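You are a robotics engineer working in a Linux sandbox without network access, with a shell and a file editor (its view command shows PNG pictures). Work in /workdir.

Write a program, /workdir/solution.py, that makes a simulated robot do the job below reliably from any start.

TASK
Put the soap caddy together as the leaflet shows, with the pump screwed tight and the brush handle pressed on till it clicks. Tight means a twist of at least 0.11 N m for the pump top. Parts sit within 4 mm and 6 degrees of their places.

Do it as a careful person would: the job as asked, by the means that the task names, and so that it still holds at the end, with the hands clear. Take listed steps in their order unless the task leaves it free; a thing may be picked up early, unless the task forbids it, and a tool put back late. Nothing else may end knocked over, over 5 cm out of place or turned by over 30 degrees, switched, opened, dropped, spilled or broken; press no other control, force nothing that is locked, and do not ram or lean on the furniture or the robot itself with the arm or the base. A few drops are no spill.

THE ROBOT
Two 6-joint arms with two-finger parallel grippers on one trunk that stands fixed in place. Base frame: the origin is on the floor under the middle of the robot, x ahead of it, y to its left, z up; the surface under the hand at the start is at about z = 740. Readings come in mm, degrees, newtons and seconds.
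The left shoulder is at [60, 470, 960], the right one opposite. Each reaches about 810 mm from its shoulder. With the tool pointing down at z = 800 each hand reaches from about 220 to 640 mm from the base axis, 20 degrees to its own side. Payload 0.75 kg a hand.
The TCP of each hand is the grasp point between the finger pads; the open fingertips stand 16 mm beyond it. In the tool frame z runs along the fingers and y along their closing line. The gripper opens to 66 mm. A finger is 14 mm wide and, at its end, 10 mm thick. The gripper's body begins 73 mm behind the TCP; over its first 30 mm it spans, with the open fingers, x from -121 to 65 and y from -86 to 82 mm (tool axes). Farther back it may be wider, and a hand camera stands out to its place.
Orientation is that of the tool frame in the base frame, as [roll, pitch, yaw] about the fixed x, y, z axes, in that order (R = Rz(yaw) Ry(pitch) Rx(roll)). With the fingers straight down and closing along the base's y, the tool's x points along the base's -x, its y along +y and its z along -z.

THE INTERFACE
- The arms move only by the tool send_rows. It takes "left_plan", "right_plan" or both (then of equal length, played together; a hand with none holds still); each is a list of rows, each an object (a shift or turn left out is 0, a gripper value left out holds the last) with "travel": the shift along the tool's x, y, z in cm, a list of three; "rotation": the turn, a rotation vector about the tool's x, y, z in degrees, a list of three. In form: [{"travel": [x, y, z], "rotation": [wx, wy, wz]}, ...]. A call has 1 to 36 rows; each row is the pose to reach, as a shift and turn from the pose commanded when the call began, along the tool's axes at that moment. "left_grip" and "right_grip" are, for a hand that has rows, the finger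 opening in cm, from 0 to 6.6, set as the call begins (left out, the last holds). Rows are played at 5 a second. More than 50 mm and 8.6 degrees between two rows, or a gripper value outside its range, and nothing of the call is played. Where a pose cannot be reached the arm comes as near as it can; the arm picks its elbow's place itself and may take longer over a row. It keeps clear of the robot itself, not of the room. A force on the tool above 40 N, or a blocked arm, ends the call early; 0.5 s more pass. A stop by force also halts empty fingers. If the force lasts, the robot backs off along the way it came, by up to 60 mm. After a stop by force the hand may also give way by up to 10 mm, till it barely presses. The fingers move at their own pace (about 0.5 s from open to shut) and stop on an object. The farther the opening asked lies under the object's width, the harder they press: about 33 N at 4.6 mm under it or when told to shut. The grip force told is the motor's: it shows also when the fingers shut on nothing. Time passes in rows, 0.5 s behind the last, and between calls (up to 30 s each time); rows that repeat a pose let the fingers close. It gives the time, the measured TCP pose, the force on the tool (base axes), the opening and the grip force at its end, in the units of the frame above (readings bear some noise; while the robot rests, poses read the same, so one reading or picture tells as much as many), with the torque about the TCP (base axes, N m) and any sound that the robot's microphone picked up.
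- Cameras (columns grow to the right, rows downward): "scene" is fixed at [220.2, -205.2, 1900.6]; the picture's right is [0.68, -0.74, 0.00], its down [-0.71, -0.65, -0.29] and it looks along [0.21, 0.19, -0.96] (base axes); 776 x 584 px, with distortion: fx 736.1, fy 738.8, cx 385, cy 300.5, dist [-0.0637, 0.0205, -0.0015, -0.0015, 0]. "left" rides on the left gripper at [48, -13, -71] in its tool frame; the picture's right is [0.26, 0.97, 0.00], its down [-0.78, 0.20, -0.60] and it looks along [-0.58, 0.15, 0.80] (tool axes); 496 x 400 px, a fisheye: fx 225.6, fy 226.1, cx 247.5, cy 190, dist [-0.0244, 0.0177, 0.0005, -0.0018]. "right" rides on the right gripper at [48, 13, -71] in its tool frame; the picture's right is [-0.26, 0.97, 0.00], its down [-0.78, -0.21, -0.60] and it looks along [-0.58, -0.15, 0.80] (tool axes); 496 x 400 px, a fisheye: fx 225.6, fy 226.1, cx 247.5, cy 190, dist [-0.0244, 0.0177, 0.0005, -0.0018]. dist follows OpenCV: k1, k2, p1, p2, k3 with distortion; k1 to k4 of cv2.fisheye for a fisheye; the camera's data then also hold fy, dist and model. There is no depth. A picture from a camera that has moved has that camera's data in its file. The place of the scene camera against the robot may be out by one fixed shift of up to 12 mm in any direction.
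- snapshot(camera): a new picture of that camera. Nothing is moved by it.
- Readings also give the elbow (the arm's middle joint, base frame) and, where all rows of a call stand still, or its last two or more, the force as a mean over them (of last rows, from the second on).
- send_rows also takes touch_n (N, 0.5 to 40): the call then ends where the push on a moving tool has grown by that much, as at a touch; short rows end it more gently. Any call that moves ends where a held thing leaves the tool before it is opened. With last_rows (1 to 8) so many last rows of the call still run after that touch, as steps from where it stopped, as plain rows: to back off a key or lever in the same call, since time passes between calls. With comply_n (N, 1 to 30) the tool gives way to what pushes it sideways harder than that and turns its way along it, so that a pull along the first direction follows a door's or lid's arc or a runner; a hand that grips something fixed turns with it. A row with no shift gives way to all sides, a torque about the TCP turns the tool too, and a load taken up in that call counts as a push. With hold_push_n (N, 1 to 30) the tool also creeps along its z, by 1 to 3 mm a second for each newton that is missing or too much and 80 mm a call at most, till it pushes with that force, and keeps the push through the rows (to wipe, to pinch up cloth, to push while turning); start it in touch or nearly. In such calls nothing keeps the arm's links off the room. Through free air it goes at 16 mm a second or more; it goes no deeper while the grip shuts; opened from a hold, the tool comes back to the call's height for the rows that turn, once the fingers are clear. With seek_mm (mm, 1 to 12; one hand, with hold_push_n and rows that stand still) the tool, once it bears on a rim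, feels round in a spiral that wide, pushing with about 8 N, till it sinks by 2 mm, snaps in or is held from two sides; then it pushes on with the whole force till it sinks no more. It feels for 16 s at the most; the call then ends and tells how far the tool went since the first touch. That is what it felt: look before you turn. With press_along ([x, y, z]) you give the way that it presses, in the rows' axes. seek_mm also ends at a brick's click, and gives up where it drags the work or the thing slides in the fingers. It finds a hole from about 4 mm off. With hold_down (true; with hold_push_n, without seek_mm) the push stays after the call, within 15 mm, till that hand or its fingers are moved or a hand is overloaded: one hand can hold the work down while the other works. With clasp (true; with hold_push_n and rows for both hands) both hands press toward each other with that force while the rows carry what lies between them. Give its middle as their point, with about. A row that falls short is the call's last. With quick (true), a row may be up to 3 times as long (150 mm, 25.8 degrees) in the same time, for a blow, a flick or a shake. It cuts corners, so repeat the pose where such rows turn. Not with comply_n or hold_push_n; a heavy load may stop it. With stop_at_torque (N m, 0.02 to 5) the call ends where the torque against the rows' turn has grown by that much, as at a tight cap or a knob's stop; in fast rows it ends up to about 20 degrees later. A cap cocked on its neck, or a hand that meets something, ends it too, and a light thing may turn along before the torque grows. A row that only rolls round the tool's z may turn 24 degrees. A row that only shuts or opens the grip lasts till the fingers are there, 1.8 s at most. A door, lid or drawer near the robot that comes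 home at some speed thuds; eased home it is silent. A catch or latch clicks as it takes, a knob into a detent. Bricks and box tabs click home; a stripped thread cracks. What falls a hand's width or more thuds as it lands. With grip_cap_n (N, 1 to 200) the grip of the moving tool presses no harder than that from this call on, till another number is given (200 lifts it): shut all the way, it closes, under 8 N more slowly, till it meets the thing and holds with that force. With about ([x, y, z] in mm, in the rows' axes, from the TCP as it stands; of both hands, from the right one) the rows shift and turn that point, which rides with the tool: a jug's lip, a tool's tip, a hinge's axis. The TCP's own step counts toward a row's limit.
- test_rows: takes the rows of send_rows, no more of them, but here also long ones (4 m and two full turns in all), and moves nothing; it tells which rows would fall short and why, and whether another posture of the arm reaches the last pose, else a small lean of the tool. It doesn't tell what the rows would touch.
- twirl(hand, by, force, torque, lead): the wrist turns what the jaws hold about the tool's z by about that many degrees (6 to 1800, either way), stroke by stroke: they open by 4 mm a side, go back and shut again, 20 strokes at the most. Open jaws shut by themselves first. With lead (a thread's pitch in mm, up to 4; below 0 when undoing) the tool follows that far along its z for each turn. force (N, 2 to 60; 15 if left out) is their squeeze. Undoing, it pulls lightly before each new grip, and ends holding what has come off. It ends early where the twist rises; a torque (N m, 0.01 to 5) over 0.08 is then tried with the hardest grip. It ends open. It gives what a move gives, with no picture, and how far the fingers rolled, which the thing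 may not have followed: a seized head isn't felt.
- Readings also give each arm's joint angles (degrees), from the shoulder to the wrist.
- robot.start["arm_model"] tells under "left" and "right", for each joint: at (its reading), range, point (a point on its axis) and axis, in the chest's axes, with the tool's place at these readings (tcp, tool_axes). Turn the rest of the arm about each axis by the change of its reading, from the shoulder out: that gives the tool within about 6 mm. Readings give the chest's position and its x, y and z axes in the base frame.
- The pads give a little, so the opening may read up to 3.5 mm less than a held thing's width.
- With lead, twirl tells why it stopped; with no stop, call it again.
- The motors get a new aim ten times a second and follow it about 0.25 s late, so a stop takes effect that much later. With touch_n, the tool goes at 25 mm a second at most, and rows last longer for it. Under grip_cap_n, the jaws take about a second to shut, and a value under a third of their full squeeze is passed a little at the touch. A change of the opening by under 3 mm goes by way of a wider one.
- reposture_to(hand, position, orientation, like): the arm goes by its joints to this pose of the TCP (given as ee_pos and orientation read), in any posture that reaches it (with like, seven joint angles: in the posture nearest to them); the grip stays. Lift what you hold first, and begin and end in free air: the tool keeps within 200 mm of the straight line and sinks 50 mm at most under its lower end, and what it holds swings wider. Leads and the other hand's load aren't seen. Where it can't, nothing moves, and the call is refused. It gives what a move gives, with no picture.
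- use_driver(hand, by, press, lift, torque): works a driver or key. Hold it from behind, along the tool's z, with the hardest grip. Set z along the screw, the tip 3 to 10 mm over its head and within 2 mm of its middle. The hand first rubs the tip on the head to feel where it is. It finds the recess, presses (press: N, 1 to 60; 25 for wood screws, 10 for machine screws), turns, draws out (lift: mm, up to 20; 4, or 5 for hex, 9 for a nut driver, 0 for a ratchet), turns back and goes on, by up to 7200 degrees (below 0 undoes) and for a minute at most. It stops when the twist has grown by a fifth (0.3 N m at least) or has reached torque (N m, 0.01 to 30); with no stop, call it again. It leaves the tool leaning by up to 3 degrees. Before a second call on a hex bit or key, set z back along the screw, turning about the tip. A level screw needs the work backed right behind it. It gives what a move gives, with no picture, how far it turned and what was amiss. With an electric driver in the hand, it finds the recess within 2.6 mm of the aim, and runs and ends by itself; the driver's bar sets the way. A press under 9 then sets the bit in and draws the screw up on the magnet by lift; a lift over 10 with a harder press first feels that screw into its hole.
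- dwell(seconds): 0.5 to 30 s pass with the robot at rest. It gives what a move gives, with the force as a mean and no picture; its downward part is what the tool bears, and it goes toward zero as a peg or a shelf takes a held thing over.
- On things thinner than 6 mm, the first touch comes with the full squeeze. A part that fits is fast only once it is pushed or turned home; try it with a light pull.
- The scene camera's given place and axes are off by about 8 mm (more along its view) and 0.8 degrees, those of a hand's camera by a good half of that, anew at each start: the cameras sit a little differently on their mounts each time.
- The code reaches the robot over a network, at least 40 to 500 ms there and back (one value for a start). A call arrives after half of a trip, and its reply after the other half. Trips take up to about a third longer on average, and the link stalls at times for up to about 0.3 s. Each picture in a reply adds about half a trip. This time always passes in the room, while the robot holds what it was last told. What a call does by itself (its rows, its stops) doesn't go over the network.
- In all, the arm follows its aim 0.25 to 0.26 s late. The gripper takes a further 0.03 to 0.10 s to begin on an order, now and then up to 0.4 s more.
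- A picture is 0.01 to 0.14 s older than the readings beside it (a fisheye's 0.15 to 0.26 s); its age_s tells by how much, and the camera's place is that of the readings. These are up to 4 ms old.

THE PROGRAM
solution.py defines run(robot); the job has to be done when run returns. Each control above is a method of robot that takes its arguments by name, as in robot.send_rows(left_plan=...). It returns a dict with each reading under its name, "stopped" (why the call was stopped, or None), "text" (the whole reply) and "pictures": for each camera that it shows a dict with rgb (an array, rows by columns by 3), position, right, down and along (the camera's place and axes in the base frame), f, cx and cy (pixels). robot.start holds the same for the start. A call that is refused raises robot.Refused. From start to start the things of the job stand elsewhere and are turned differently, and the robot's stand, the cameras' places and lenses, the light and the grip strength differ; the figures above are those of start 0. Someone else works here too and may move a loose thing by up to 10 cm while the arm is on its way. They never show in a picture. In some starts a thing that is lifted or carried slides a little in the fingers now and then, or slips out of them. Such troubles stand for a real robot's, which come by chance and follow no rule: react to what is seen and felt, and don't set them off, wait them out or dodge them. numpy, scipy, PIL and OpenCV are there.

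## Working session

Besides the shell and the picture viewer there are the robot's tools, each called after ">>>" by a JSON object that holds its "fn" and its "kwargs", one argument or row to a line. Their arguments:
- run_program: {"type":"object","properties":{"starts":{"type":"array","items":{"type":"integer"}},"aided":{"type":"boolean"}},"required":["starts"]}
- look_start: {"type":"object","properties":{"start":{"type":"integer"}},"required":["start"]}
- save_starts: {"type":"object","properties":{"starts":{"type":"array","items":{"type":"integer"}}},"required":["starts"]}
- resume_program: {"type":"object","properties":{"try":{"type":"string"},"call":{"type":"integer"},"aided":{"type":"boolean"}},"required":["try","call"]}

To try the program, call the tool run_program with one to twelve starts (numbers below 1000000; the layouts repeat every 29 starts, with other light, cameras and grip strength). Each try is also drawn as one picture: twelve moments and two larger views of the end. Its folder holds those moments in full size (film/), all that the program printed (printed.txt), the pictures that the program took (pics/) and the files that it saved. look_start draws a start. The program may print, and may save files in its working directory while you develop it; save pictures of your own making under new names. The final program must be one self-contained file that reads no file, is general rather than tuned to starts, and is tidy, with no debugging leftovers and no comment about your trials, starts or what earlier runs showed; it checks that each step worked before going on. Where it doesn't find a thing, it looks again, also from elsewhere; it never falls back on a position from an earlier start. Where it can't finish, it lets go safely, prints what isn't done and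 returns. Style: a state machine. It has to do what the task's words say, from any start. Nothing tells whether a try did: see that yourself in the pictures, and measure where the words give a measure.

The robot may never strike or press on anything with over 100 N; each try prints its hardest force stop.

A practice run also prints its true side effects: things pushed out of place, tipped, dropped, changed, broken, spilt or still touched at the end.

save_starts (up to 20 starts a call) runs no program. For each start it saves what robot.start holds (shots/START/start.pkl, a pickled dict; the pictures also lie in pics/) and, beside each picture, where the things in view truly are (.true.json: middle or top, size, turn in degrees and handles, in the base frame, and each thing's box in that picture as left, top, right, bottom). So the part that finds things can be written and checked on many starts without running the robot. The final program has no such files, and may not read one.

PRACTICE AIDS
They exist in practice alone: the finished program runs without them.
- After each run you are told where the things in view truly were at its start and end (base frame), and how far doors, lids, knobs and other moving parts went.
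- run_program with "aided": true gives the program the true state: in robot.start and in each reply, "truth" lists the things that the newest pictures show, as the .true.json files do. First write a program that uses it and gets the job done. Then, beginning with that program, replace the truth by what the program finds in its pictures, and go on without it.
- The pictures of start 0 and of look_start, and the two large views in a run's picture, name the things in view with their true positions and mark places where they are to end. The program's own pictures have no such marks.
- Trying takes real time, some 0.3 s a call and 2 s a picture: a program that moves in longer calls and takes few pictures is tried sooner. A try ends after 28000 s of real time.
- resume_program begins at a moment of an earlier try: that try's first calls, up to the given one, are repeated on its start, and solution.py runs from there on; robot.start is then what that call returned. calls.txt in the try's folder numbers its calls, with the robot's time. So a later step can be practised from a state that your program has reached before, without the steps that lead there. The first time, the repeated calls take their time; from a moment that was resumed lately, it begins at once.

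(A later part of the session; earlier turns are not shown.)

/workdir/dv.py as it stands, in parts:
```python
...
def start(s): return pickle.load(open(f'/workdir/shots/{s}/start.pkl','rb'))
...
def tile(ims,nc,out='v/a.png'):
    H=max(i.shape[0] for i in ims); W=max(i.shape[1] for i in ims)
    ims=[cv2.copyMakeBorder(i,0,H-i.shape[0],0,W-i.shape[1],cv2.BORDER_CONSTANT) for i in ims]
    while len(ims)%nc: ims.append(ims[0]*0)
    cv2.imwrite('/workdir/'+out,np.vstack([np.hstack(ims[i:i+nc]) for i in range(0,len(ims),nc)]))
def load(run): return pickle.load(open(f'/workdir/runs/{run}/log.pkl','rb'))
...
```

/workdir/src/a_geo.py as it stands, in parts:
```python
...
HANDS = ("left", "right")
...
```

```bash
cd /workdir && cat src/e_world.py
```

```text
from d_view import *
# ---------------------------------------------------------------- the estimate of the world

MOUNT = {"left": pose((48.0, -12.7, -70.0), from_vector((-31.15, -23.96, 72.45))),
         "right": pose((48.0, 12.8, -70.5), from_vector((-25.68, -33.37, 100.82)))}
JOINT_ERROR = np.array([1.5, 1.0, 1.2, 3.0, 2.0, 3.0])
JOINT_PLAY = np.array([0.2, 0.2, 0.25, 0.35, 0.35, 0.35])
PICTURE_ERROR = np.diag([0.08, 0.08, 0.08, 0.05, 0.05, 0.05]) ** 2


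# How each part lies on the table: its poses at yaw 0, the yaws worth trying, and the doubt in its height and lean.
FLAT = (0.2, 0.2)
RESTS = {"dish": ([I4], 360, FLAT), "frame": ([I4], 180, FLAT), "grid": ([I4], 180, FLAT), "stand": ([I4], 360, FLAT),
         "bottle": ([I4], 1, FLAT), "handle": ([I4], 1, FLAT), "head": ([I4], 1, FLAT),
         "rail": ([pose((0, 0, 4.0), rot_x(-87.9))], 360, (0.7, 0.7)),
         "pump": ([pose((0, 0, 26.0), rot_y(98) @ rot_z(a)) for a in (-13, 193)], 360, (5.0, 12.0))}


def resting(name, rest, xy, yaw):
    """The pose of a part that lies on the table in this way with its middle over xy."""
    M = pose((0, 0, TABLE), rot_z(yaw)) @ rest
    return shifted(M, [*(xy - apply(M, SHAPES[name].middle)[:2]), 0])


def spun(M, point, angles):
    """Pose M turned about the vertical through a point, by each of the angles."""
    return [pose(point, rot_z(a)) @ shifted(M, -point) for a in angles]


class World:
    """A Kalman filter over the errors of both arms, of the cameras' mounts and of the parts' poses.

    Each part's pose is kept against its holder: the table (None), a hand or another part.
    """

    def __init__(self, scene):
        keys = ["scene"] + [(hand, k) for hand in HANDS for k in ("joints", "play", "mount")] + list(SHAPES)
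        self.block = {key: np.arange(6 * i, 6 * i + 6) for i, key in enumerate(keys)}
        self.x, self.P = np.zeros(6 * len(keys)), np.zeros((6 * len(keys), 6 * len(keys)))
        self.scene = pose(scene["position"], Rotation.from_matrix(np.array([scene[k] for k in ("right", "down", "along")]).T).as_matrix())
        self.forget("scene", [8, 8, 12, 0.7, 0.7, 0.7])
        for hand in HANDS:
            self.forget((hand, "joints"), JOINT_ERROR)
            self.forget((hand, "play"), JOINT_PLAY)
            self.forget((hand, "mount"), [3.5, 3.5, 4.5, 0.4, 0.4, 0.4])
        self.base, self.holder, self.q, self.hands = {}, {}, {}, {}
        self.gain = {camera: np.ones(3) for camera in ("scene", *HANDS)}
        self.random = np.random.default_rng(0)

    # -- bookkeeping

    def forget(self, key, sigma):
        k = self.block[key]
        self.x[k], self.P[k], self.P[:, k] = 0, 0, 0
        self.P[k, k] = np.square(sigma)

    def loosen(self, key, sigma):
        self.P[self.block[key], self.block[key]] += np.square(sigma)

    def put(self, name, M, holder, sigma):
        """Sets a part's pose (given in the base frame); sigma is its doubt along and about the holder's axes."""
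        self.base[name], self.holder[name] = M if holder is None else inv(self.where(holder)) @ M, holder
        self.forget(name, sigma)

    def read(self, hand, q, opening):
        """Takes an arm's readings; the play in its joints is known the less the farther they have moved."""
        if hand in self.q:
            moved = np.abs(q - self.q[hand])
            keep = np.exp(-(moved + 0.2 * moved.max()) / 40)
            k = self.block[hand, "play"]
            self.x[k] *= keep
            self.P[k] *= keep[:, None]
            self.P[:, k] *= keep
            self.loosen((hand, "play"), JOINT_PLAY * np.sqrt(1 - keep**2))
        self.q[hand], self.hands[hand] = q, hand_shape(opening)

    def joint_error(self, hand, x=None):
        x = self.x if x is None else x
        return x[self.block[hand, "joints"]] + x[self.block[hand, "play"]]

    def where(self, name, x=None):
        """The pose of a part or of a hand's tool."""
        x = self.x if x is None else x
        if name in HANDS:
            return forward(name, self.q[name] + self.joint_error(name, x))
        d, M, middle = x[self.block[name]], self.base[name], SHAPES[name].middle
        R = from_vector(d[3:]) @ M[:3, :3]
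        M = pose(apply(M, middle) + d[:3] - R @ middle, R)
        return M if self.holder[name] is None else self.where(self.holder[name], x) @ M

    def mount(self, hand, x=None):
        d = (self.x if x is None else x)[self.block[hand, "mount"]]
        return pose(MOUNT[hand][:3, 3] + d[:3], from_vector(d[3:]) @ MOUNT[hand][:3, :3])

    def eye(self, camera, x=None):
        if camera == "scene":
            return self.scene @ nudge((self.x if x is None else x)[self.block["scene"]])
        return self.where(camera, x) @ self.mount(camera, x)

    def shape(self, name):
        return self.hands[name] if name in HANDS else SHAPES[name]

    def riders(self, name):
        """All parts that move with this part or hand."""
        direct = [n for n in self.base if self.holder[n] == name]
        return direct + [n for d in direct for n in self.riders(d)]

    def things(self, x=None, without=()):
        """Shape and pose of all parts and of both arms."""
        things = [(self.shape(n), self.where(n, x)) for n in (*self.base, *HANDS) if n not in without]
        for hand in HANDS:
            elbow, wrist, _ = arm_links(hand, self.q[hand] + self.joint_error(hand, x))
            things += [(LINK, pose(a, aligning(UP, b - a))) for a, b in ((SHOULDER[hand], elbow), (elbow, wrist))]
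        return things

    def causes(self, name):
        """The blocks of the state that a pose depends on."""
        if name is None:
            return []
        if name in HANDS:
            return [(name, "joints"), (name, "play")]
        return [name] + (self.causes(self.holder[name]) if name != "scene" else [])

    def linearised(self, function, keys, x):
        """A pose that depends on the state, and its rates of change in its own axes."""
        M, H = function(x), np.zeros((6, len(x)))
        back = inv(M)
        for i in np.concatenate([self.block[k] for k in set(keys)]):
            y = x.copy()
            y[i] += 1e-3
            D = (back @ function(y) - I4) / 1e-3
            H[:, i] = np.r_[D[:3, 3], np.degrees([D[2, 1], D[0, 2], D[1, 0]])]
        return M, H

    def seen_from(self, camera, name, x):
        """The pose of a thing's middle in a camera's frame, linearised."""
        keys = self.causes(name) + self.causes(camera) + ([(camera, "mount")] if camera in HANDS else [])
        middle = pose(self.shape(name).middle)
        return self.linearised(lambda y: inv(self.eye(camera, y)) @ self.where(name, y) @ middle, keys, x)

    def doubt(self, name, point, other):
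        """The covariance of a point of one thing, and of its turn, against another thing, in the first one's axes."""
        keys = self.causes(name) + self.causes(other)
        H = self.linearised(lambda y: inv(self.where(other, y)) @ self.where(name, y) @ pose(point), keys, self.x)[1]
        return H @ self.P @ H.T

    # -- looking

    def view(self, camera, cam):
        view = View(camera, cam, self.eye(camera), self.gain[camera])
        self.gain[camera] = view.gain
        return view

    def edges(self, view, name, x, reach):
        back = inv(self.eye(view.camera, x))
        things = [(shape, back @ M) for shape, M in self.things(x)]
        return Edges(view, self.shape(name), back @ self.where(name, x), things, reach)

    def fit(self, view, name, guess=None):
        """Fits a thing's edges in a picture, from the estimate or from a guess at its pose.

        Gives the share of its edges that were met, their length in pixels, and the state and covariance that follow.
        """
        x = self.x
        M, H = self.seen_from(view.camera, name, x)
        cloud = H @ self.P @ H.T + PICTURE_ERROR
        if guess is not None:
            aim = inv(self.eye(view.camera)) @ guess @ pose(self.shape(name).middle)
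            share = np.linalg.inv(cloud + np.diag([2.0, 2, 2, 3, 3, 3]) ** 2)
            x, cloud = x + self.P @ H.T @ share @ between(M, aim), cloud - cloud @ share @ cloud
        for turn in range(3):
            M, H = self.seen_from(view.camera, name, x)
            spread, mean = H @ self.P @ H.T + PICTURE_ERROR, H @ (self.x - x)
            moves, blurs, reach = np.zeros((1, 6)), (1.0, 0.7, 0.5, 0.4), 4
            if turn == 0:
                rates = self.edges(view, name, x, 1).rates
                if len(rates) < 8:
                    return 0.0, 0.0, self.x, self.P
                wide = np.sqrt(np.percentile(np.einsum("ni,ij,nj->n", rates, cloud, rates), 80))
                reach = np.clip(3 * wide, 4, 30)
            edges = self.edges(view, name, x, reach)
            if edges.count < 8:
                return 0.0, 0.0, self.x, self.P
            if turn == 0 and wide > 0.6:
                blur = np.clip(wide / 3, 0.8, 3.5)
                moves = self.random.multivariate_normal(np.zeros(6), 1.3 * cloud, int(np.clip(150 * wide, 100, 1200)), method="eigh")
                moves = np.r_[moves[np.argsort(-edges.worth(moves, blur))[:15]], np.zeros((1, 6))]
                blurs = np.geomspace(blur, 0.5, 7)
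            trust = 1 / 12 if turn == 0 else 1 / (12 + edges.length.sum() / 20)
            moves, information = edges.settle(moves, mean, spread, blurs, trust)
            strain = np.einsum("ki,ij,kj->k", moves - mean, np.linalg.inv(spread), moves - mean)
            k = np.argmax(edges.worth(moves, 0.5) - strain / 2)
            x = self.x + self.P @ H.T @ np.linalg.solve(spread, moves[k] - mean)
        met = np.minimum(edges.support(moves[k], 0.7).max(-1) / 0.4, 1) @ edges.telling
        information = information[k]
        link = self.P @ H.T
        P = self.P - link @ np.linalg.solve(np.eye(6) + information @ spread, information) @ link.T
        self.last = (edges, moves[k], strain[k])  # DEV
        return met / edges.telling.sum(), edges.length.sum(), x, (P + P.T) / 2

    def refine(self, view, name):
        """Fits a thing where it is expected, and takes the fit over if it is good. Gives whether it was."""
        rates = self.edges(view, name, self.x, 1).rates
        if len(rates) < 8:
            return False
        H = self.seen_from(view.camera, name, self.x)[1]
        guess = None
        if name in RESTS and np.percentile(np.einsum("ni,ij,nj->n", rates, H @ self.P @ H.T, rates), 80) > 7**2:
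            middle = apply(self.where(name), SHAPES[name].middle)
            score, guess = self.search(view, name, spun(self.where(name), middle, (-6, -3, 0, 3, 6)), 60)[0]
            if score < 0.25:
                return False
        if name in RESTS and self.holder[name] is None:
            height, lean = RESTS[name][2]
            self.loosen(name, [0.3, 0.3, height / 20, lean / 10, lean / 10, 0.2])
        share, length, x, P = self.fit(view, name, guess)
        self.note = f"{name} {share:.2f}/{self.last[2]:.0f}" if length else ""  # DEV
        if share < 0.6 or length < 40:
            return False
        self.x, self.P = x, P
        return True

    def look(self, view, first=()):
        """Refines all parts that show well in a picture, the largest first. Gives the names of those that fitted."""
        size = {n: self.edges(view, n, self.x, 1).length.sum() for n in self.base}
        order = sorted((n for n in size if size[n] > 150 or n in first), key=lambda n: (n not in first, -size[n]))
        self.notes = []  # DEV
        seen = []
        for name in order:
            self.note = name + " -"  # DEV
            if self.refine(view, name):
                seen.append(name)
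            self.notes.append(self.note)  # DEV
        return seen

    def search(self, view, name, poses, radius, cell=2.0):
        """The poses, each moved over the table to where the colours of the part and its riders suit best."""
        group = [name] + self.riders(name)
        shapes = [(SHAPES[n], inv(self.where(name)) @ self.where(n)) for n in group]
        return view.search(self.eye(view.camera), shapes, self.things(without=group), poses, radius, cell)

    def find(self, view, name, spots, radius):
        """Searches for a part that lies on the table near one of the spots, and keeps it if it is found."""
        rests, period, (height, lean) = RESTS[name]
        before = self.x, self.P, dict(self.base), dict(self.holder)
        sigma = [25, 25, height, lean, lean, 10]
        self.x, self.P = self.x.copy(), self.P.copy()
        self.put(name, I4, None, sigma)
        if name == "stand" and name not in before[2]:
            for i, slot in enumerate(STAND_SLOTS):
                self.put(f"partition {i + 1}", slot, name, [0.5, 1, 0.2, 0.5, 1.5, 1])
        rough = [self.search(view, name, [resting(name, r, xy, a) for a in range(0, period, 10)], radius, 3.0)[0]
                 for xy in spots for r in rests]
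        rough = [M for score, M in sorted(rough, key=lambda f: -f[0])[:4] if score > 0.15]
        trials = []
        for M, flip in itertools.product(rough, (0, 180) if name in ("dish", "stand") else (0,)):
            middle = apply(M, SHAPES[name].middle)
            score, M = self.search(view, name, spun(M, middle, flip + np.arange(-9, 10, 3) if period > 1 else [0]), 14)[0]
            if score > 0.2 and not any(norm(between(M, t[2])) < 5 for t in trials):
                self.put(name, M, None, sigma)
                share, length, x, P = self.fit(view, name, M)
                trials.append((score + share * (length > 30), share, M, x, P))
        self.trials = sorted([t[:2] for t in trials])[::-1]  # DEV
        best = max(trials, key=lambda t: t[0], default=None)
        if best is None or best[0] < 1.0 or best[1] < 0.5:
            self.x, self.P, self.base, self.holder = before
            return False
        self.base[name], self.x, self.P = best[2:]
        self.loosen(name, [2, 2, height / 2, lean / 1.5, lean / 1.5, 2])
        return True
```

```bash
cd /workdir && cat src/f_arm.py devlib.py exp4.py dv.py mk.sh
```

```text
from e_world import *
# ---------------------------------------------------------------- moving an arm


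def joints_read(reading, hand):
    """An arm's joint angles; the tool's pose tells them more finely than their own reading."""
    q = np.array(reading[f"{hand}_joint angles"])[[0, 1, 3, 4, 5, 6]] * JOINT_SIGN[hand]
    R = Rotation.from_euler("xyz", reading[f"{hand}_orientation"], degrees=True).as_matrix()
    fine = inverse(hand, pose(reading[f"{hand}_ee_pos"], R), q)
    return fine if fine is not None and np.abs(fine - q).max() < 0.3 else q


def dead_band(hand, q):
    """The middle and the half width of the range in which each joint rests off its command."""
    elbow, wrist, M = arm_links(hand, q)
    out = rot_z(q[0])[:, 0]
    upper, fore, tool = (elbow - SHOULDER[hand]) @ out / 300, (wrist - elbow) @ out / 300, M[:3, 2] @ out
    load = abs(0.6 * upper + 0.4 * fore + 0.1 * tool)
    return np.array([0, load, 0, 0, 0, 0]), np.array([0.17, 0.1 + 0.9 * load, 0.4, 0.17, 0.2, 0.2])


def eased(points, hand, pace):
    """Rows along a path of joint angles: at most pace mm a row, starting and ending gently."""
    poses = [forward(hand, q) for q in points]
    steps = [between(a, b) for a, b in zip(poses, poses[1:])]
    length = np.r_[0, np.cumsum([max(norm(d[:3]), 5 * norm(d[3:]), 4 * np.abs(b - a).max(), 1e-6)
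                                 for d, a, b in zip(steps, points, points[1:])])]
    marks = [0.0]
    while marks[-1] < length[-1] - 0.01:
        left = length[-1] - marks[-1]
        marks.append(marks[-1] + min(pace, 6 + marks[-1], 0.5 + 0.45 * left, left))
    return [np.array([np.interp(m, length, c) for c in np.transpose(points)]) for m in marks[1:] or marks]


class Arm:
    """Sends an arm along joint paths, leading each joint by its friction so that it arrives where it should."""

    def __init__(self, rig, hand):
        self.rig, self.hand = rig, hand
        self.command = self.q - dead_band(hand, self.q)[0]

    @property
    def q(self):
        return self.rig.world.q[self.hand]

    def play(self, path, grip=None, **options):
        """Plays rows of joint angles (as they are to read). Gives why it was stopped, or None."""
        for first in range(0, len(path), 36):
            start, back = self.q, inv(forward(self.hand, self.command))
            at, way, rows = start.copy(), np.zeros(6), []
            for q in path[first:first + 36]:
                middle, half = dead_band(self.hand, q)
                going = np.abs(q - at) > 0.03
                way[going], at[going] = np.sign(q - at)[going], q[going]
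                self.command = np.where(way == 0, self.command, q - middle + way * half)
                D = back @ forward(self.hand, self.command)
                rows.append({"travel": (D[:3, 3] / 10).tolist(), "rotation": to_vector(D[:3, :3]).tolist()})
            if grip is not None:
                options[f"{self.hand}_grip"] = float(grip) / 10
            stopped = self.rig.take(self.rig.robot.send_rows(**{f"{self.hand}_plan": rows}, **options))
            if stopped:
                return stopped
        middle, half = dead_band(self.hand, self.q)
        slid = (way != 0) & (np.abs(self.q - start) > 0.15)
        self.command = self.q - middle + np.where(slid, way * half, np.clip(self.command - self.q + middle, -half, half))
        return None

import pickle as _pickle, time as _time
np.set_printoptions(precision=2,suppress=True,linewidth=200)
class Recorder:
    def __init__(s,robot):
        s._r=robot; s.start=robot.start; s.Refused=robot.Refused; s.log=[]; s.tag=None
    def __getattr__(s,name):
        f=getattr(s._r,name)
        def g(**k):
            try: r=f(**k)
            except s.Refused as e:
                s.log.append(dict(name=name,k=k,r=None,err=str(e),tag=s.tag)); raise
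            s.log.append(dict(name=name,k=k,r=r,tag=s.tag)); return r
        return g
    def save(s): _pickle.dump(dict(start=s.start,log=s.log),open('log.pkl','wb'))
class Rig:
    def __init__(s,robot):
        s.robot=robot; s.world=World(robot.start['pictures']['scene']); s.take(robot.start); s.arm={h:Arm(s,h) for h in HANDS}
    def take(s,r):
        s.r=r
        for h in HANDS: s.world.read(h,joints_read(r,h),r[h+'_gripper_width'])
        return r['stopped']
    def jm(s,h,M,pace=28,grip=None,tag='',**k):
        a=s.arm[h]; q1=inverse(h,M,a.q) if M.ndim==2 else M; q0=a.q
        s.robot.tag=(tag,h,q0,q1,a.command.copy())
        st=a.play(eased([q0+(q1-q0)*f for f in np.linspace(0,1,20)],h,pace),grip,**k)
        if st: print('STOP',st)
        return st
    def snap(s,c,tag=''): s.robot.tag=(tag,); s.robot.snapshot(camera=c)
def run(robot):
    robot=Recorder(robot)
    try: go(robot)
    finally: robot.save()
def go(robot):
    g=Rig(robot); rng=np.random.default_rng(0); sg={'left':1,'right':-1}
    park={h:pose((300,sg[h]*470,980),DOWN) for h in HANDS}
    for h in HANDS: g.jm(h,park[h])
    g.snap('scene')
    for h in HANDS:
        for k in range(10):
            while True:
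                M=pose((rng.uniform(300,520),sg[h]*rng.uniform(-80,300),rng.uniform(900,960)),rot_z(rng.uniform(-70,70))@rot_y(rng.uniform(-25,15))@rot_x(rng.uniform(-20,20))@DOWN)
                q=inverse(h,M,g.arm[h].q)
                if q is not None and q[2]>38: break
            g.jm(h,M,tag='long'); g.snap(h,'long')
            for i,sz in enumerate((0,15,3,1)):
                M=shifted(M,unit(rng.normal(size=3))*sz)
                g.jm(h,M,tag=f'small{sz}')
                if k<3 and sz in(15,3): g.snap(h,'small')
        g.jm(h,park[h])
    # each hand seen by the other
    g.jm('right',pose((400,-60,890),DOWN)); g.snap('right','obs')
    obs=pose((400,90,900),rot_x(-62)@rot_z(-90)@DOWN)
    g.jm('left',shifted(obs,[0,100,60])); g.jm('left',obs)
    for a in range(-150,151,30):
        q=g.arm['right'].q.copy(); q[5]=a; g.jm('right',q); g.snap('left','turn')
        if a%90==0: g.snap('right','turn')
    g.snap('scene')
import sys,pickle,json,time
sys.path.insert(0,'/workdir/src')
from b_shape import *
np.set_printoptions(precision=2,suppress=True,linewidth=200)
NAME={'bamboo grid':'grid','brush handle':'handle','brush head':'head','caddy frame':'frame','cloth rail':'rail','drip dish':'dish','parts stand':'stand','pump top':'pump','soap bottle':'bottle','bamboo partition':'partition'}
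def campose(p): return pose(p['position'],Rotation.from_matrix(np.array([p['right'],p['down'],p['along']]).T).as_matrix())
def things(s):
    seen={}
    for c in ['scene','left','right']:
        for t in json.load(open(f'/workdir/shots/{s}/pics/000_{c}.true.json'))['things']:
            if t['name'] in NAME and 'size' in t: seen[(t['name'],tuple(t['centre']))]=t
    return list(seen.values())
def start(s): return pickle.load(open(f'/workdir/shots/{s}/start.pkl','rb'))
from f_arm import *
def read_q(r,h):
    q=np.array(r[h+'_joint angles'])[[0,1,3,4,5,6]]*JOINT_SIGN[h]
    p=inverse(h,pose(r[h+'_ee_pos'],Rotation.from_euler('xyz',r[h+'_orientation'],degrees=True).as_matrix()),q)
    return p if p is not None and np.abs(p-q).max()<.5 else q
def feed(w,r):
    for h in HANDS: w.read(h,read_q(r,h),r[h+'_gripper_width'])
def overlay(w,view,names,f=2,crop=None):
    im=cv2.resize(view.cam['rgb'][...,::-1],None,fx=f,fy=f,interpolation=cv2.INTER_CUBIC)
    for n in names:
        e=w.edges(view,n,w.x,3)
        if not e.count: continue
        ok=e.support(np.zeros(6),.6).max(-1)>.25
        for u,m,k in zip((e.uv+.5)*f-.5,e.normal,ok):
            t=np.array([m[1],-m[0]])*1.5; cv2.line(im,tuple(np.round((u-t)*16).astype(int)),tuple(np.round((u+t)*16).astype(int)),(255,255,0) if k else (255,0,255),1,cv2.LINE_AA,4)
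    if crop is not None: im=im[int(crop[1]*f):int(crop[3]*f),int(crop[0]*f):int(crop[2]*f)]
    return im
def tile(ims,nc,out='v/a.png'):
    H=max(i.shape[0] for i in ims); W=max(i.shape[1] for i in ims)
    ims=[cv2.copyMakeBorder(i,0,H-i.shape[0],0,W-i.shape[1],cv2.BORDER_CONSTANT) for i in ims]
    while len(ims)%nc: ims.append(ims[0]*0)
    cv2.imwrite('/workdir/'+out,np.vstack([np.hstack(ims[i:i+nc]) for i in range(0,len(ims),nc)]))
def load(run): return pickle.load(open(f'/workdir/runs/{run}/log.pkl','rb'))
def rp(r,h): return pose(r[h+'_ee_pos'],Rotation.from_euler('xyz',r[h+'_orientation'],degrees=True).as_matrix())
SPOTS=[np.array([x,y]) for x in(330,510,690) for y in(-340,-170,0,170,340)]
def truth_err(w,truth):
    o={}
    for t in truth or []:
        n=NAME.get(t['name'])
        if n=='partition' and 'size' in t:
            c=[m for m in('partition 1','partition 2') if m in w.base]
            if c: n=min(c,key=lambda m:norm(apply(w.where(m),SHAPES[m].middle)-t['centre']))
        if n in w.base and 'size' in t: o[n]=apply(w.where(n),SHAPES[n].middle)-t['centre']
    return o
#!/bin/bash
# usage: mk.sh extra files...   builds solution.py from src
cd /workdir; cat src/[a-z]_*.py | grep -v '^from [a-z]_[a-z]* import \*' > solution.py; for f in "$@"; do cat $f >> solution.py; done; python -m py_compile solution.py
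```

View /workdir/start0/pics/000_scene.png

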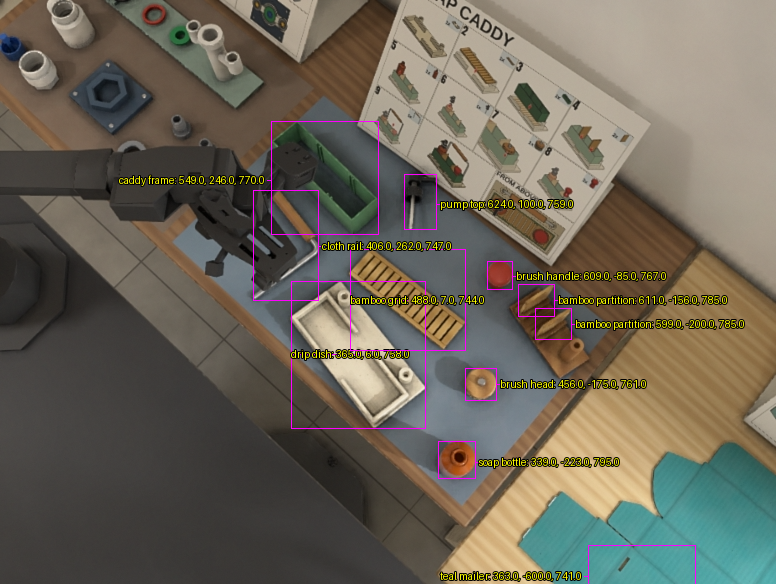

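```bash
cd /workdir; ls start0 start0/pics runs runs/007_start1 runs/007_start1/pics | head -80; cat fing.py geo.py t7.py
```

```text
runs:
002_start1
004_start0
005_start0
006_start2
007_start1
007_start3

runs/007_start1:
calls.txt
film
film.png
log.pkl
pics
printed.txt
solution.py

runs/007_start1/pics:
000_left.json
000_left.png
000_right.json
000_right.png
000_scene.json
000_scene.png
004_scene.json
004_scene.png
007_left.json
007_left.png
010_left.json
010_left.png
013_left.json
013_left.png
017_left.json
017_left.png
020_left.json
020_left.png
023_left.json
023_left.png
027_left.json
027_left.png
030_left.json
030_left.png
033_left.json
033_left.png
037_left.json
037_left.png
045_left.json
045_left.png
052_left.json
052_left.png
060_left.json
060_left.png
068_left.json
068_left.png
076_left.json
076_left.png
083_left.json
083_left.png
092_right.json
092_right.png
096_right.json
096_right.png
098_right.json
098_right.png
102_right.json
102_right.png
105_right.json
105_right.png
107_right.json
107_right.png
111_right.json
111_right.png
114_right.json
114_right.png
116_right.json
116_right.png
120_right.json
120_right.png
127_right.json
127_right.png
from mdl import *
import pickle
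from scipy.optimize import least_squares
from scipy.sparse import lil_matrix
np.set_printoptions(precision=2,suppress=True,linewidth=200)
L=pickle.load(open('runs/005_start0/log.pkl','rb'))['log']
CAM={'left':T([48.2,-12.8,-70.0],ev([-31.2,-23.95,72.45])),'right':T([47.9,12.9,-70.6],ev([-25.7,-33.37,100.8]))}
# points: tip near, tip far, base far, near outer tip, near outer knee
p0=np.array([[12,-.65,9.95],[4.77,-1.89,8.17],[-13.5,4,-56],[12,1,9.95],[21.6,18.2,-36.8]])+[-2.8,0,4.7]
def edges(p,w):
    P=[];Tn=[];S=[]
    for sg in (-1,1):
        q=(p+[0,w/2,0])*[1,sg,1]
        for a,b,f0,f1,n,s in ((0,1,.25,.75,4,1),(1,2,.04,.85,20,1),(3,4,.04,.5,14,-1)):
            f=np.linspace(f0,f1,n); P+=list(q[a]+f[:,None]*(q[b]-q[a])); Tn+=[unit(q[b]-q[a])*s*sg]*n
    return np.array(P),np.array(Tn)
views=[]
for s in range(40):
    d=pickle.load(open(f'shots/{s}/start.pkl','rb'))
    for h in SH: views.append((s,h,d['pictures'][h],d[h+'_gripper_width']))
for i in (1,2,3,30,31,32): views.append((0,L[i]['cam'],L[i]['pic'],L[i]['state'][L[i]['cam']+'_gripper_width']))
keys=sorted({v[:2] for v in views}); X={k:np.zeros(6) for k in keys}; p=p0.copy()
cam=lambda k,x:T(CAM[k[1]][:3,3]+x[:3],ev(x[3:])@CAM[k[1]][:3,:3])
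G=np.array(list(itertools.product(np.arange(-13,13.1,1.),np.arange(-10,10.1,1.),np.arange(-13,13.1,1.))))
def lum(pic): return cv2.GaussianBlur(np.log(pic['rgb'].max(2).astype(np.float32)+15),(0,0),1)
def coarse():
  for s,h,pic,w in views[:80]:
    P,Tn=edges(p,w); Ci=inv(CAM[h]); uv,n=normals(pic,Ci,P,Tn); g=lum(pic)
    U=project(pic,apply(Ci,P[None]-G[:,None])).astype(np.float32); n=n.astype(np.float32)
    a=cv2.remap(g,*np.moveaxis(U+2*n,-1,0),1); b=cv2.remap(g,*np.moveaxis(U-2*n,-1,0),1)
    sc=np.tanh((a-b)*2*np.sign(SGN)).mean(1); X[s,h]=np.r_[G[sc.argmax()],0,0,0]
SGN=1
P,Tn=edges(p,66); uv,n=normals(views[0][2],inv(CAM['left']),P,Tn); print(uv[[1,10,30,39,48,68]],n[[1,10,30,39,48,68]])
SGN=np.sign(n[10,0]); coarse(); print(np.mean([X[k][:3] for k in keys],0),np.std([X[k][:3] for k in keys],0))
for it in range(4):
    obs=[]
    for s,h,pic,w in views:
        P,Tn=edges(p,w); uv,n=normals(pic,inv(cam((s,h),X[s,h])),P,Tn); off,sc=match(pic['rgb'].astype(np.float32),uv,n,4,2); obs.append((uv+off[:,None]*n,n,sc))
    def res(x):
        pp=x[:15].reshape(5,3); o=[]; xs=x[15:].reshape(-1,6)
        for (s,h,pic,w),(uv,n,sc) in zip(views,obs):
            o.append(((project(pic,apply(inv(cam((s,h),xs[keys.index((s,h))])),edges(pp,w)[0]))-uv)*n).sum(1)*np.sqrt(sc)/.4)
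        return np.r_[np.concatenate(o),((xs/[3,3,3,.3,.3,.3]).ravel()),(x[:15]-p0.ravel())/3]
    m=len(obs[0][0]); A=lil_matrix((m*len(views)+6*len(keys)+15,15+6*len(keys)))
    for j,v in enumerate(views): A[j*m:(j+1)*m,:15]=1; k=keys.index(v[:2]); A[j*m:(j+1)*m,15+6*k:21+6*k]=1
    for j in range(6*len(keys)): A[m*len(views)+j,15+j]=1
    for j in range(15): A[m*len(views)+6*len(keys)+j,j]=1
    x=np.r_[p.ravel(),np.ravel([X[k] for k in keys])]
    from scipy.optimize._numdiff import approx_derivative,group_columns
    for _ in range(3):
        r=res(x); J=approx_derivative(res,x,sparsity=(A,group_columns(A)),abs_step=1e-3,method='2-point').toarray(); w=np.ones(len(r)); w[:m*len(views)]=1/(1+r[:m*len(views)]**2/2)
        x=x-np.linalg.solve(J.T@(J*w[:,None]),J.T@(w*r))
    p=x[:15].reshape(5,3); X=dict(zip(keys,x[15:].reshape(-1,6)))
    print(np.median(np.abs(r[:m*len(views)]))*.4)
print(p)
for h in SH: a=np.array([X[k] for k in keys if k[1]==h]); print(h,a.mean(0),a.std(0),X[0,h])
pickle.dump((p,X),open('fing.pkl','wb'))

ims=[]
for s_,h,pic,w in views[:18:2][:4]+views[1:9:2]+views[80:84]:
    P,Tn=edges(p,w); uv,n=normals(pic,inv(cam((s_,h),X[s_,h])),P,Tn); im=pic['rgb'][...,::-1].copy()
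    for u in uv: cv2.circle(im,tuple(np.round(u*16).astype(int)),16,(255,0,255),-1,cv2.LINE_AA,4)
    ims.append(im[80:380,60:430])
cv2.imwrite('v/a.png',np.vstack([np.hstack(ims[i:i+4]) for i in (0,4,8)]))
from kin import *
import cv2
from scipy.spatial import ConvexHull
def apply(M,P): return P@M[:3,:3].T+M[:3,3]
def inv(M): return T(-M[:3,:3].T@M[:3,3],M[:3,:3].T)
def unit(v): return v/(np.linalg.norm(v,axis=-1,keepdims=True)+1e-12)
I4=np.eye(4)
def project(cam,P):
    x,y,z=P[...,0],P[...,1],P[...,2]; k=cam['dist']
    if cam['model']=='fisheye':
        r=np.hypot(x,y)+1e-9; t=np.arctan2(r,z); t2=t*t
        s=t*(1+t2*(k[0]+t2*(k[1]+t2*(k[2]+t2*k[3]))))/r; u,v=x*s,y*s
    else:
        x,y=x/z,y/z; r2=x*x+y*y; s=1+r2*(k[0]+r2*(k[1]+r2*k[4]))
        u,v=x*s+2*k[2]*x*y+k[3]*(r2+2*x*x),y*s+k[2]*(r2+2*y*y)+2*k[3]*x*y
    return np.stack([cam['f']*u+cam['cx'],cam['fy']*v+cam['cy']],-1)
def unproject(cam,uv):
    uv=np.asarray(uv,float); a=(uv-[cam['cx'],cam['cy']])/[cam['f'],cam['fy']]; b=a.copy()
    for _ in range(10):
        if cam['model']=='fisheye':
            t=np.linalg.norm(b,axis=-1,keepdims=True)+1e-9; d=np.concatenate([b*np.sin(t)/t,np.cos(t)],-1)
        else: d=unit(np.concatenate([b,np.ones_like(b[...,:1])],-1))
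        b=b+(uv-project(cam,d))/[cam['f'],cam['fy']]
    return d
def campose(p): return T(p['position'],Rot.from_matrix(np.array([p['right'],p['down'],p['along']]).T).as_matrix())
from dv import *
run=sys.argv[1]; D=load(run); w=World(D['start']['pictures']['scene']); feed(w,D['start']); rec=[]; tr={}
for i,e in enumerate(D['log']):
    if e['name']=='send_rows': feed(w,e['r']); continue
    c=e['k']['camera']; v=w.view(c,e['r']['pictures'][c]); t=time.time()
    for x in e['r']['truth']: tr[x['name'],tuple(x.get('centre',()))]=x
    if not w.base:
        print([(n,w.find(v,n,SPOTS,95),np.round(w.trials[:1],2).tolist()) for n in RESTS]); continue
    if e['tag'][0]=='turn': break
    e0=w.eye(c); seen=w.look(v); d=between(e0,w.eye(c))
    print(i,c,e['tag'][0],f'{time.time()-t:.1f}s d {norm(d[:3]):.1f} {norm(d[3:]):.2f}',d[3:],' '.join(n[:4]+n[n.rfind(' '):] for n in w.notes))
    rec.append((i,c,e['tag'][0],w.q[c].copy(),w.eye(c),len(seen)))
print({k:v.round(1).tolist() for k,v in truth_err(w,tr.values()).items()})
for h in HANDS: print(h,w.x[w.block[h,'joints']],w.x[w.block[h,'mount']],np.sqrt(np.diag(w.P))[w.block[h,'mount']])
pickle.dump((w,rec),open(f'/tmp/{run}.pkl','wb'))
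```

```bash
cd /workdir && cat > t10.py <<'E'
from dv import *
L=load('005_start0')['log']
ims=[]
for i in (27,2):
    im=L[i]['pic']['rgb'][...,::-1].astype(np.float32); im=(255*(im/255)**0.6).astype(np.uint8)
    ims.append(cv2.resize(im[70:390,10:470],None,fx=2,fy=2,interpolation=cv2.INTER_CUBIC))
for s,h in ((3,'left'),(5,'right')):
    im=start(s)['pictures'][h]['rgb'][...,::-1].astype(np.float32); im=(255*(im/255)**0.6).astype(np.uint8)
    ims.append(cv2.resize(im[70:390,10:470],None,fx=2,fy=2,interpolation=cv2.INTER_CUBIC))
tile(ims,2)
for s in range(6):
    for h in HANDS: p=start(s)['pictures'][h]; print(s,h,p['f'],p['fy'],p['cx'],p['cy'],p['rgb'].shape)
E
python t10.py
```

```text
0 left 225.6 226.1 247.5 190.0 (400, 496, 3)
0 right 225.6 226.1 247.5 190.0 (400, 496, 3)
1 left 225.6 226.1 247.5 190.0 (400, 496, 3)
1 right 225.6 226.1 247.5 190.0 (400, 496, 3)
2 left 225.6 226.1 247.5 190.0 (400, 496, 3)
2 right 225.6 226.1 247.5 190.0 (400, 496, 3)
3 left 225.6 226.1 247.5 190.0 (400, 496, 3)
3 right 225.6 226.1 247.5 190.0 (400, 496, 3)
4 left 225.6 226.1 247.5 190.0 (400, 496, 3)
4 right 225.6 226.1 247.5 190.0 (400, 496, 3)
5 left 225.6 226.1 247.5 190.0 (400, 496, 3)
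5 right 225.6 226.1 247.5 190.0 (400, 496, 3)
```

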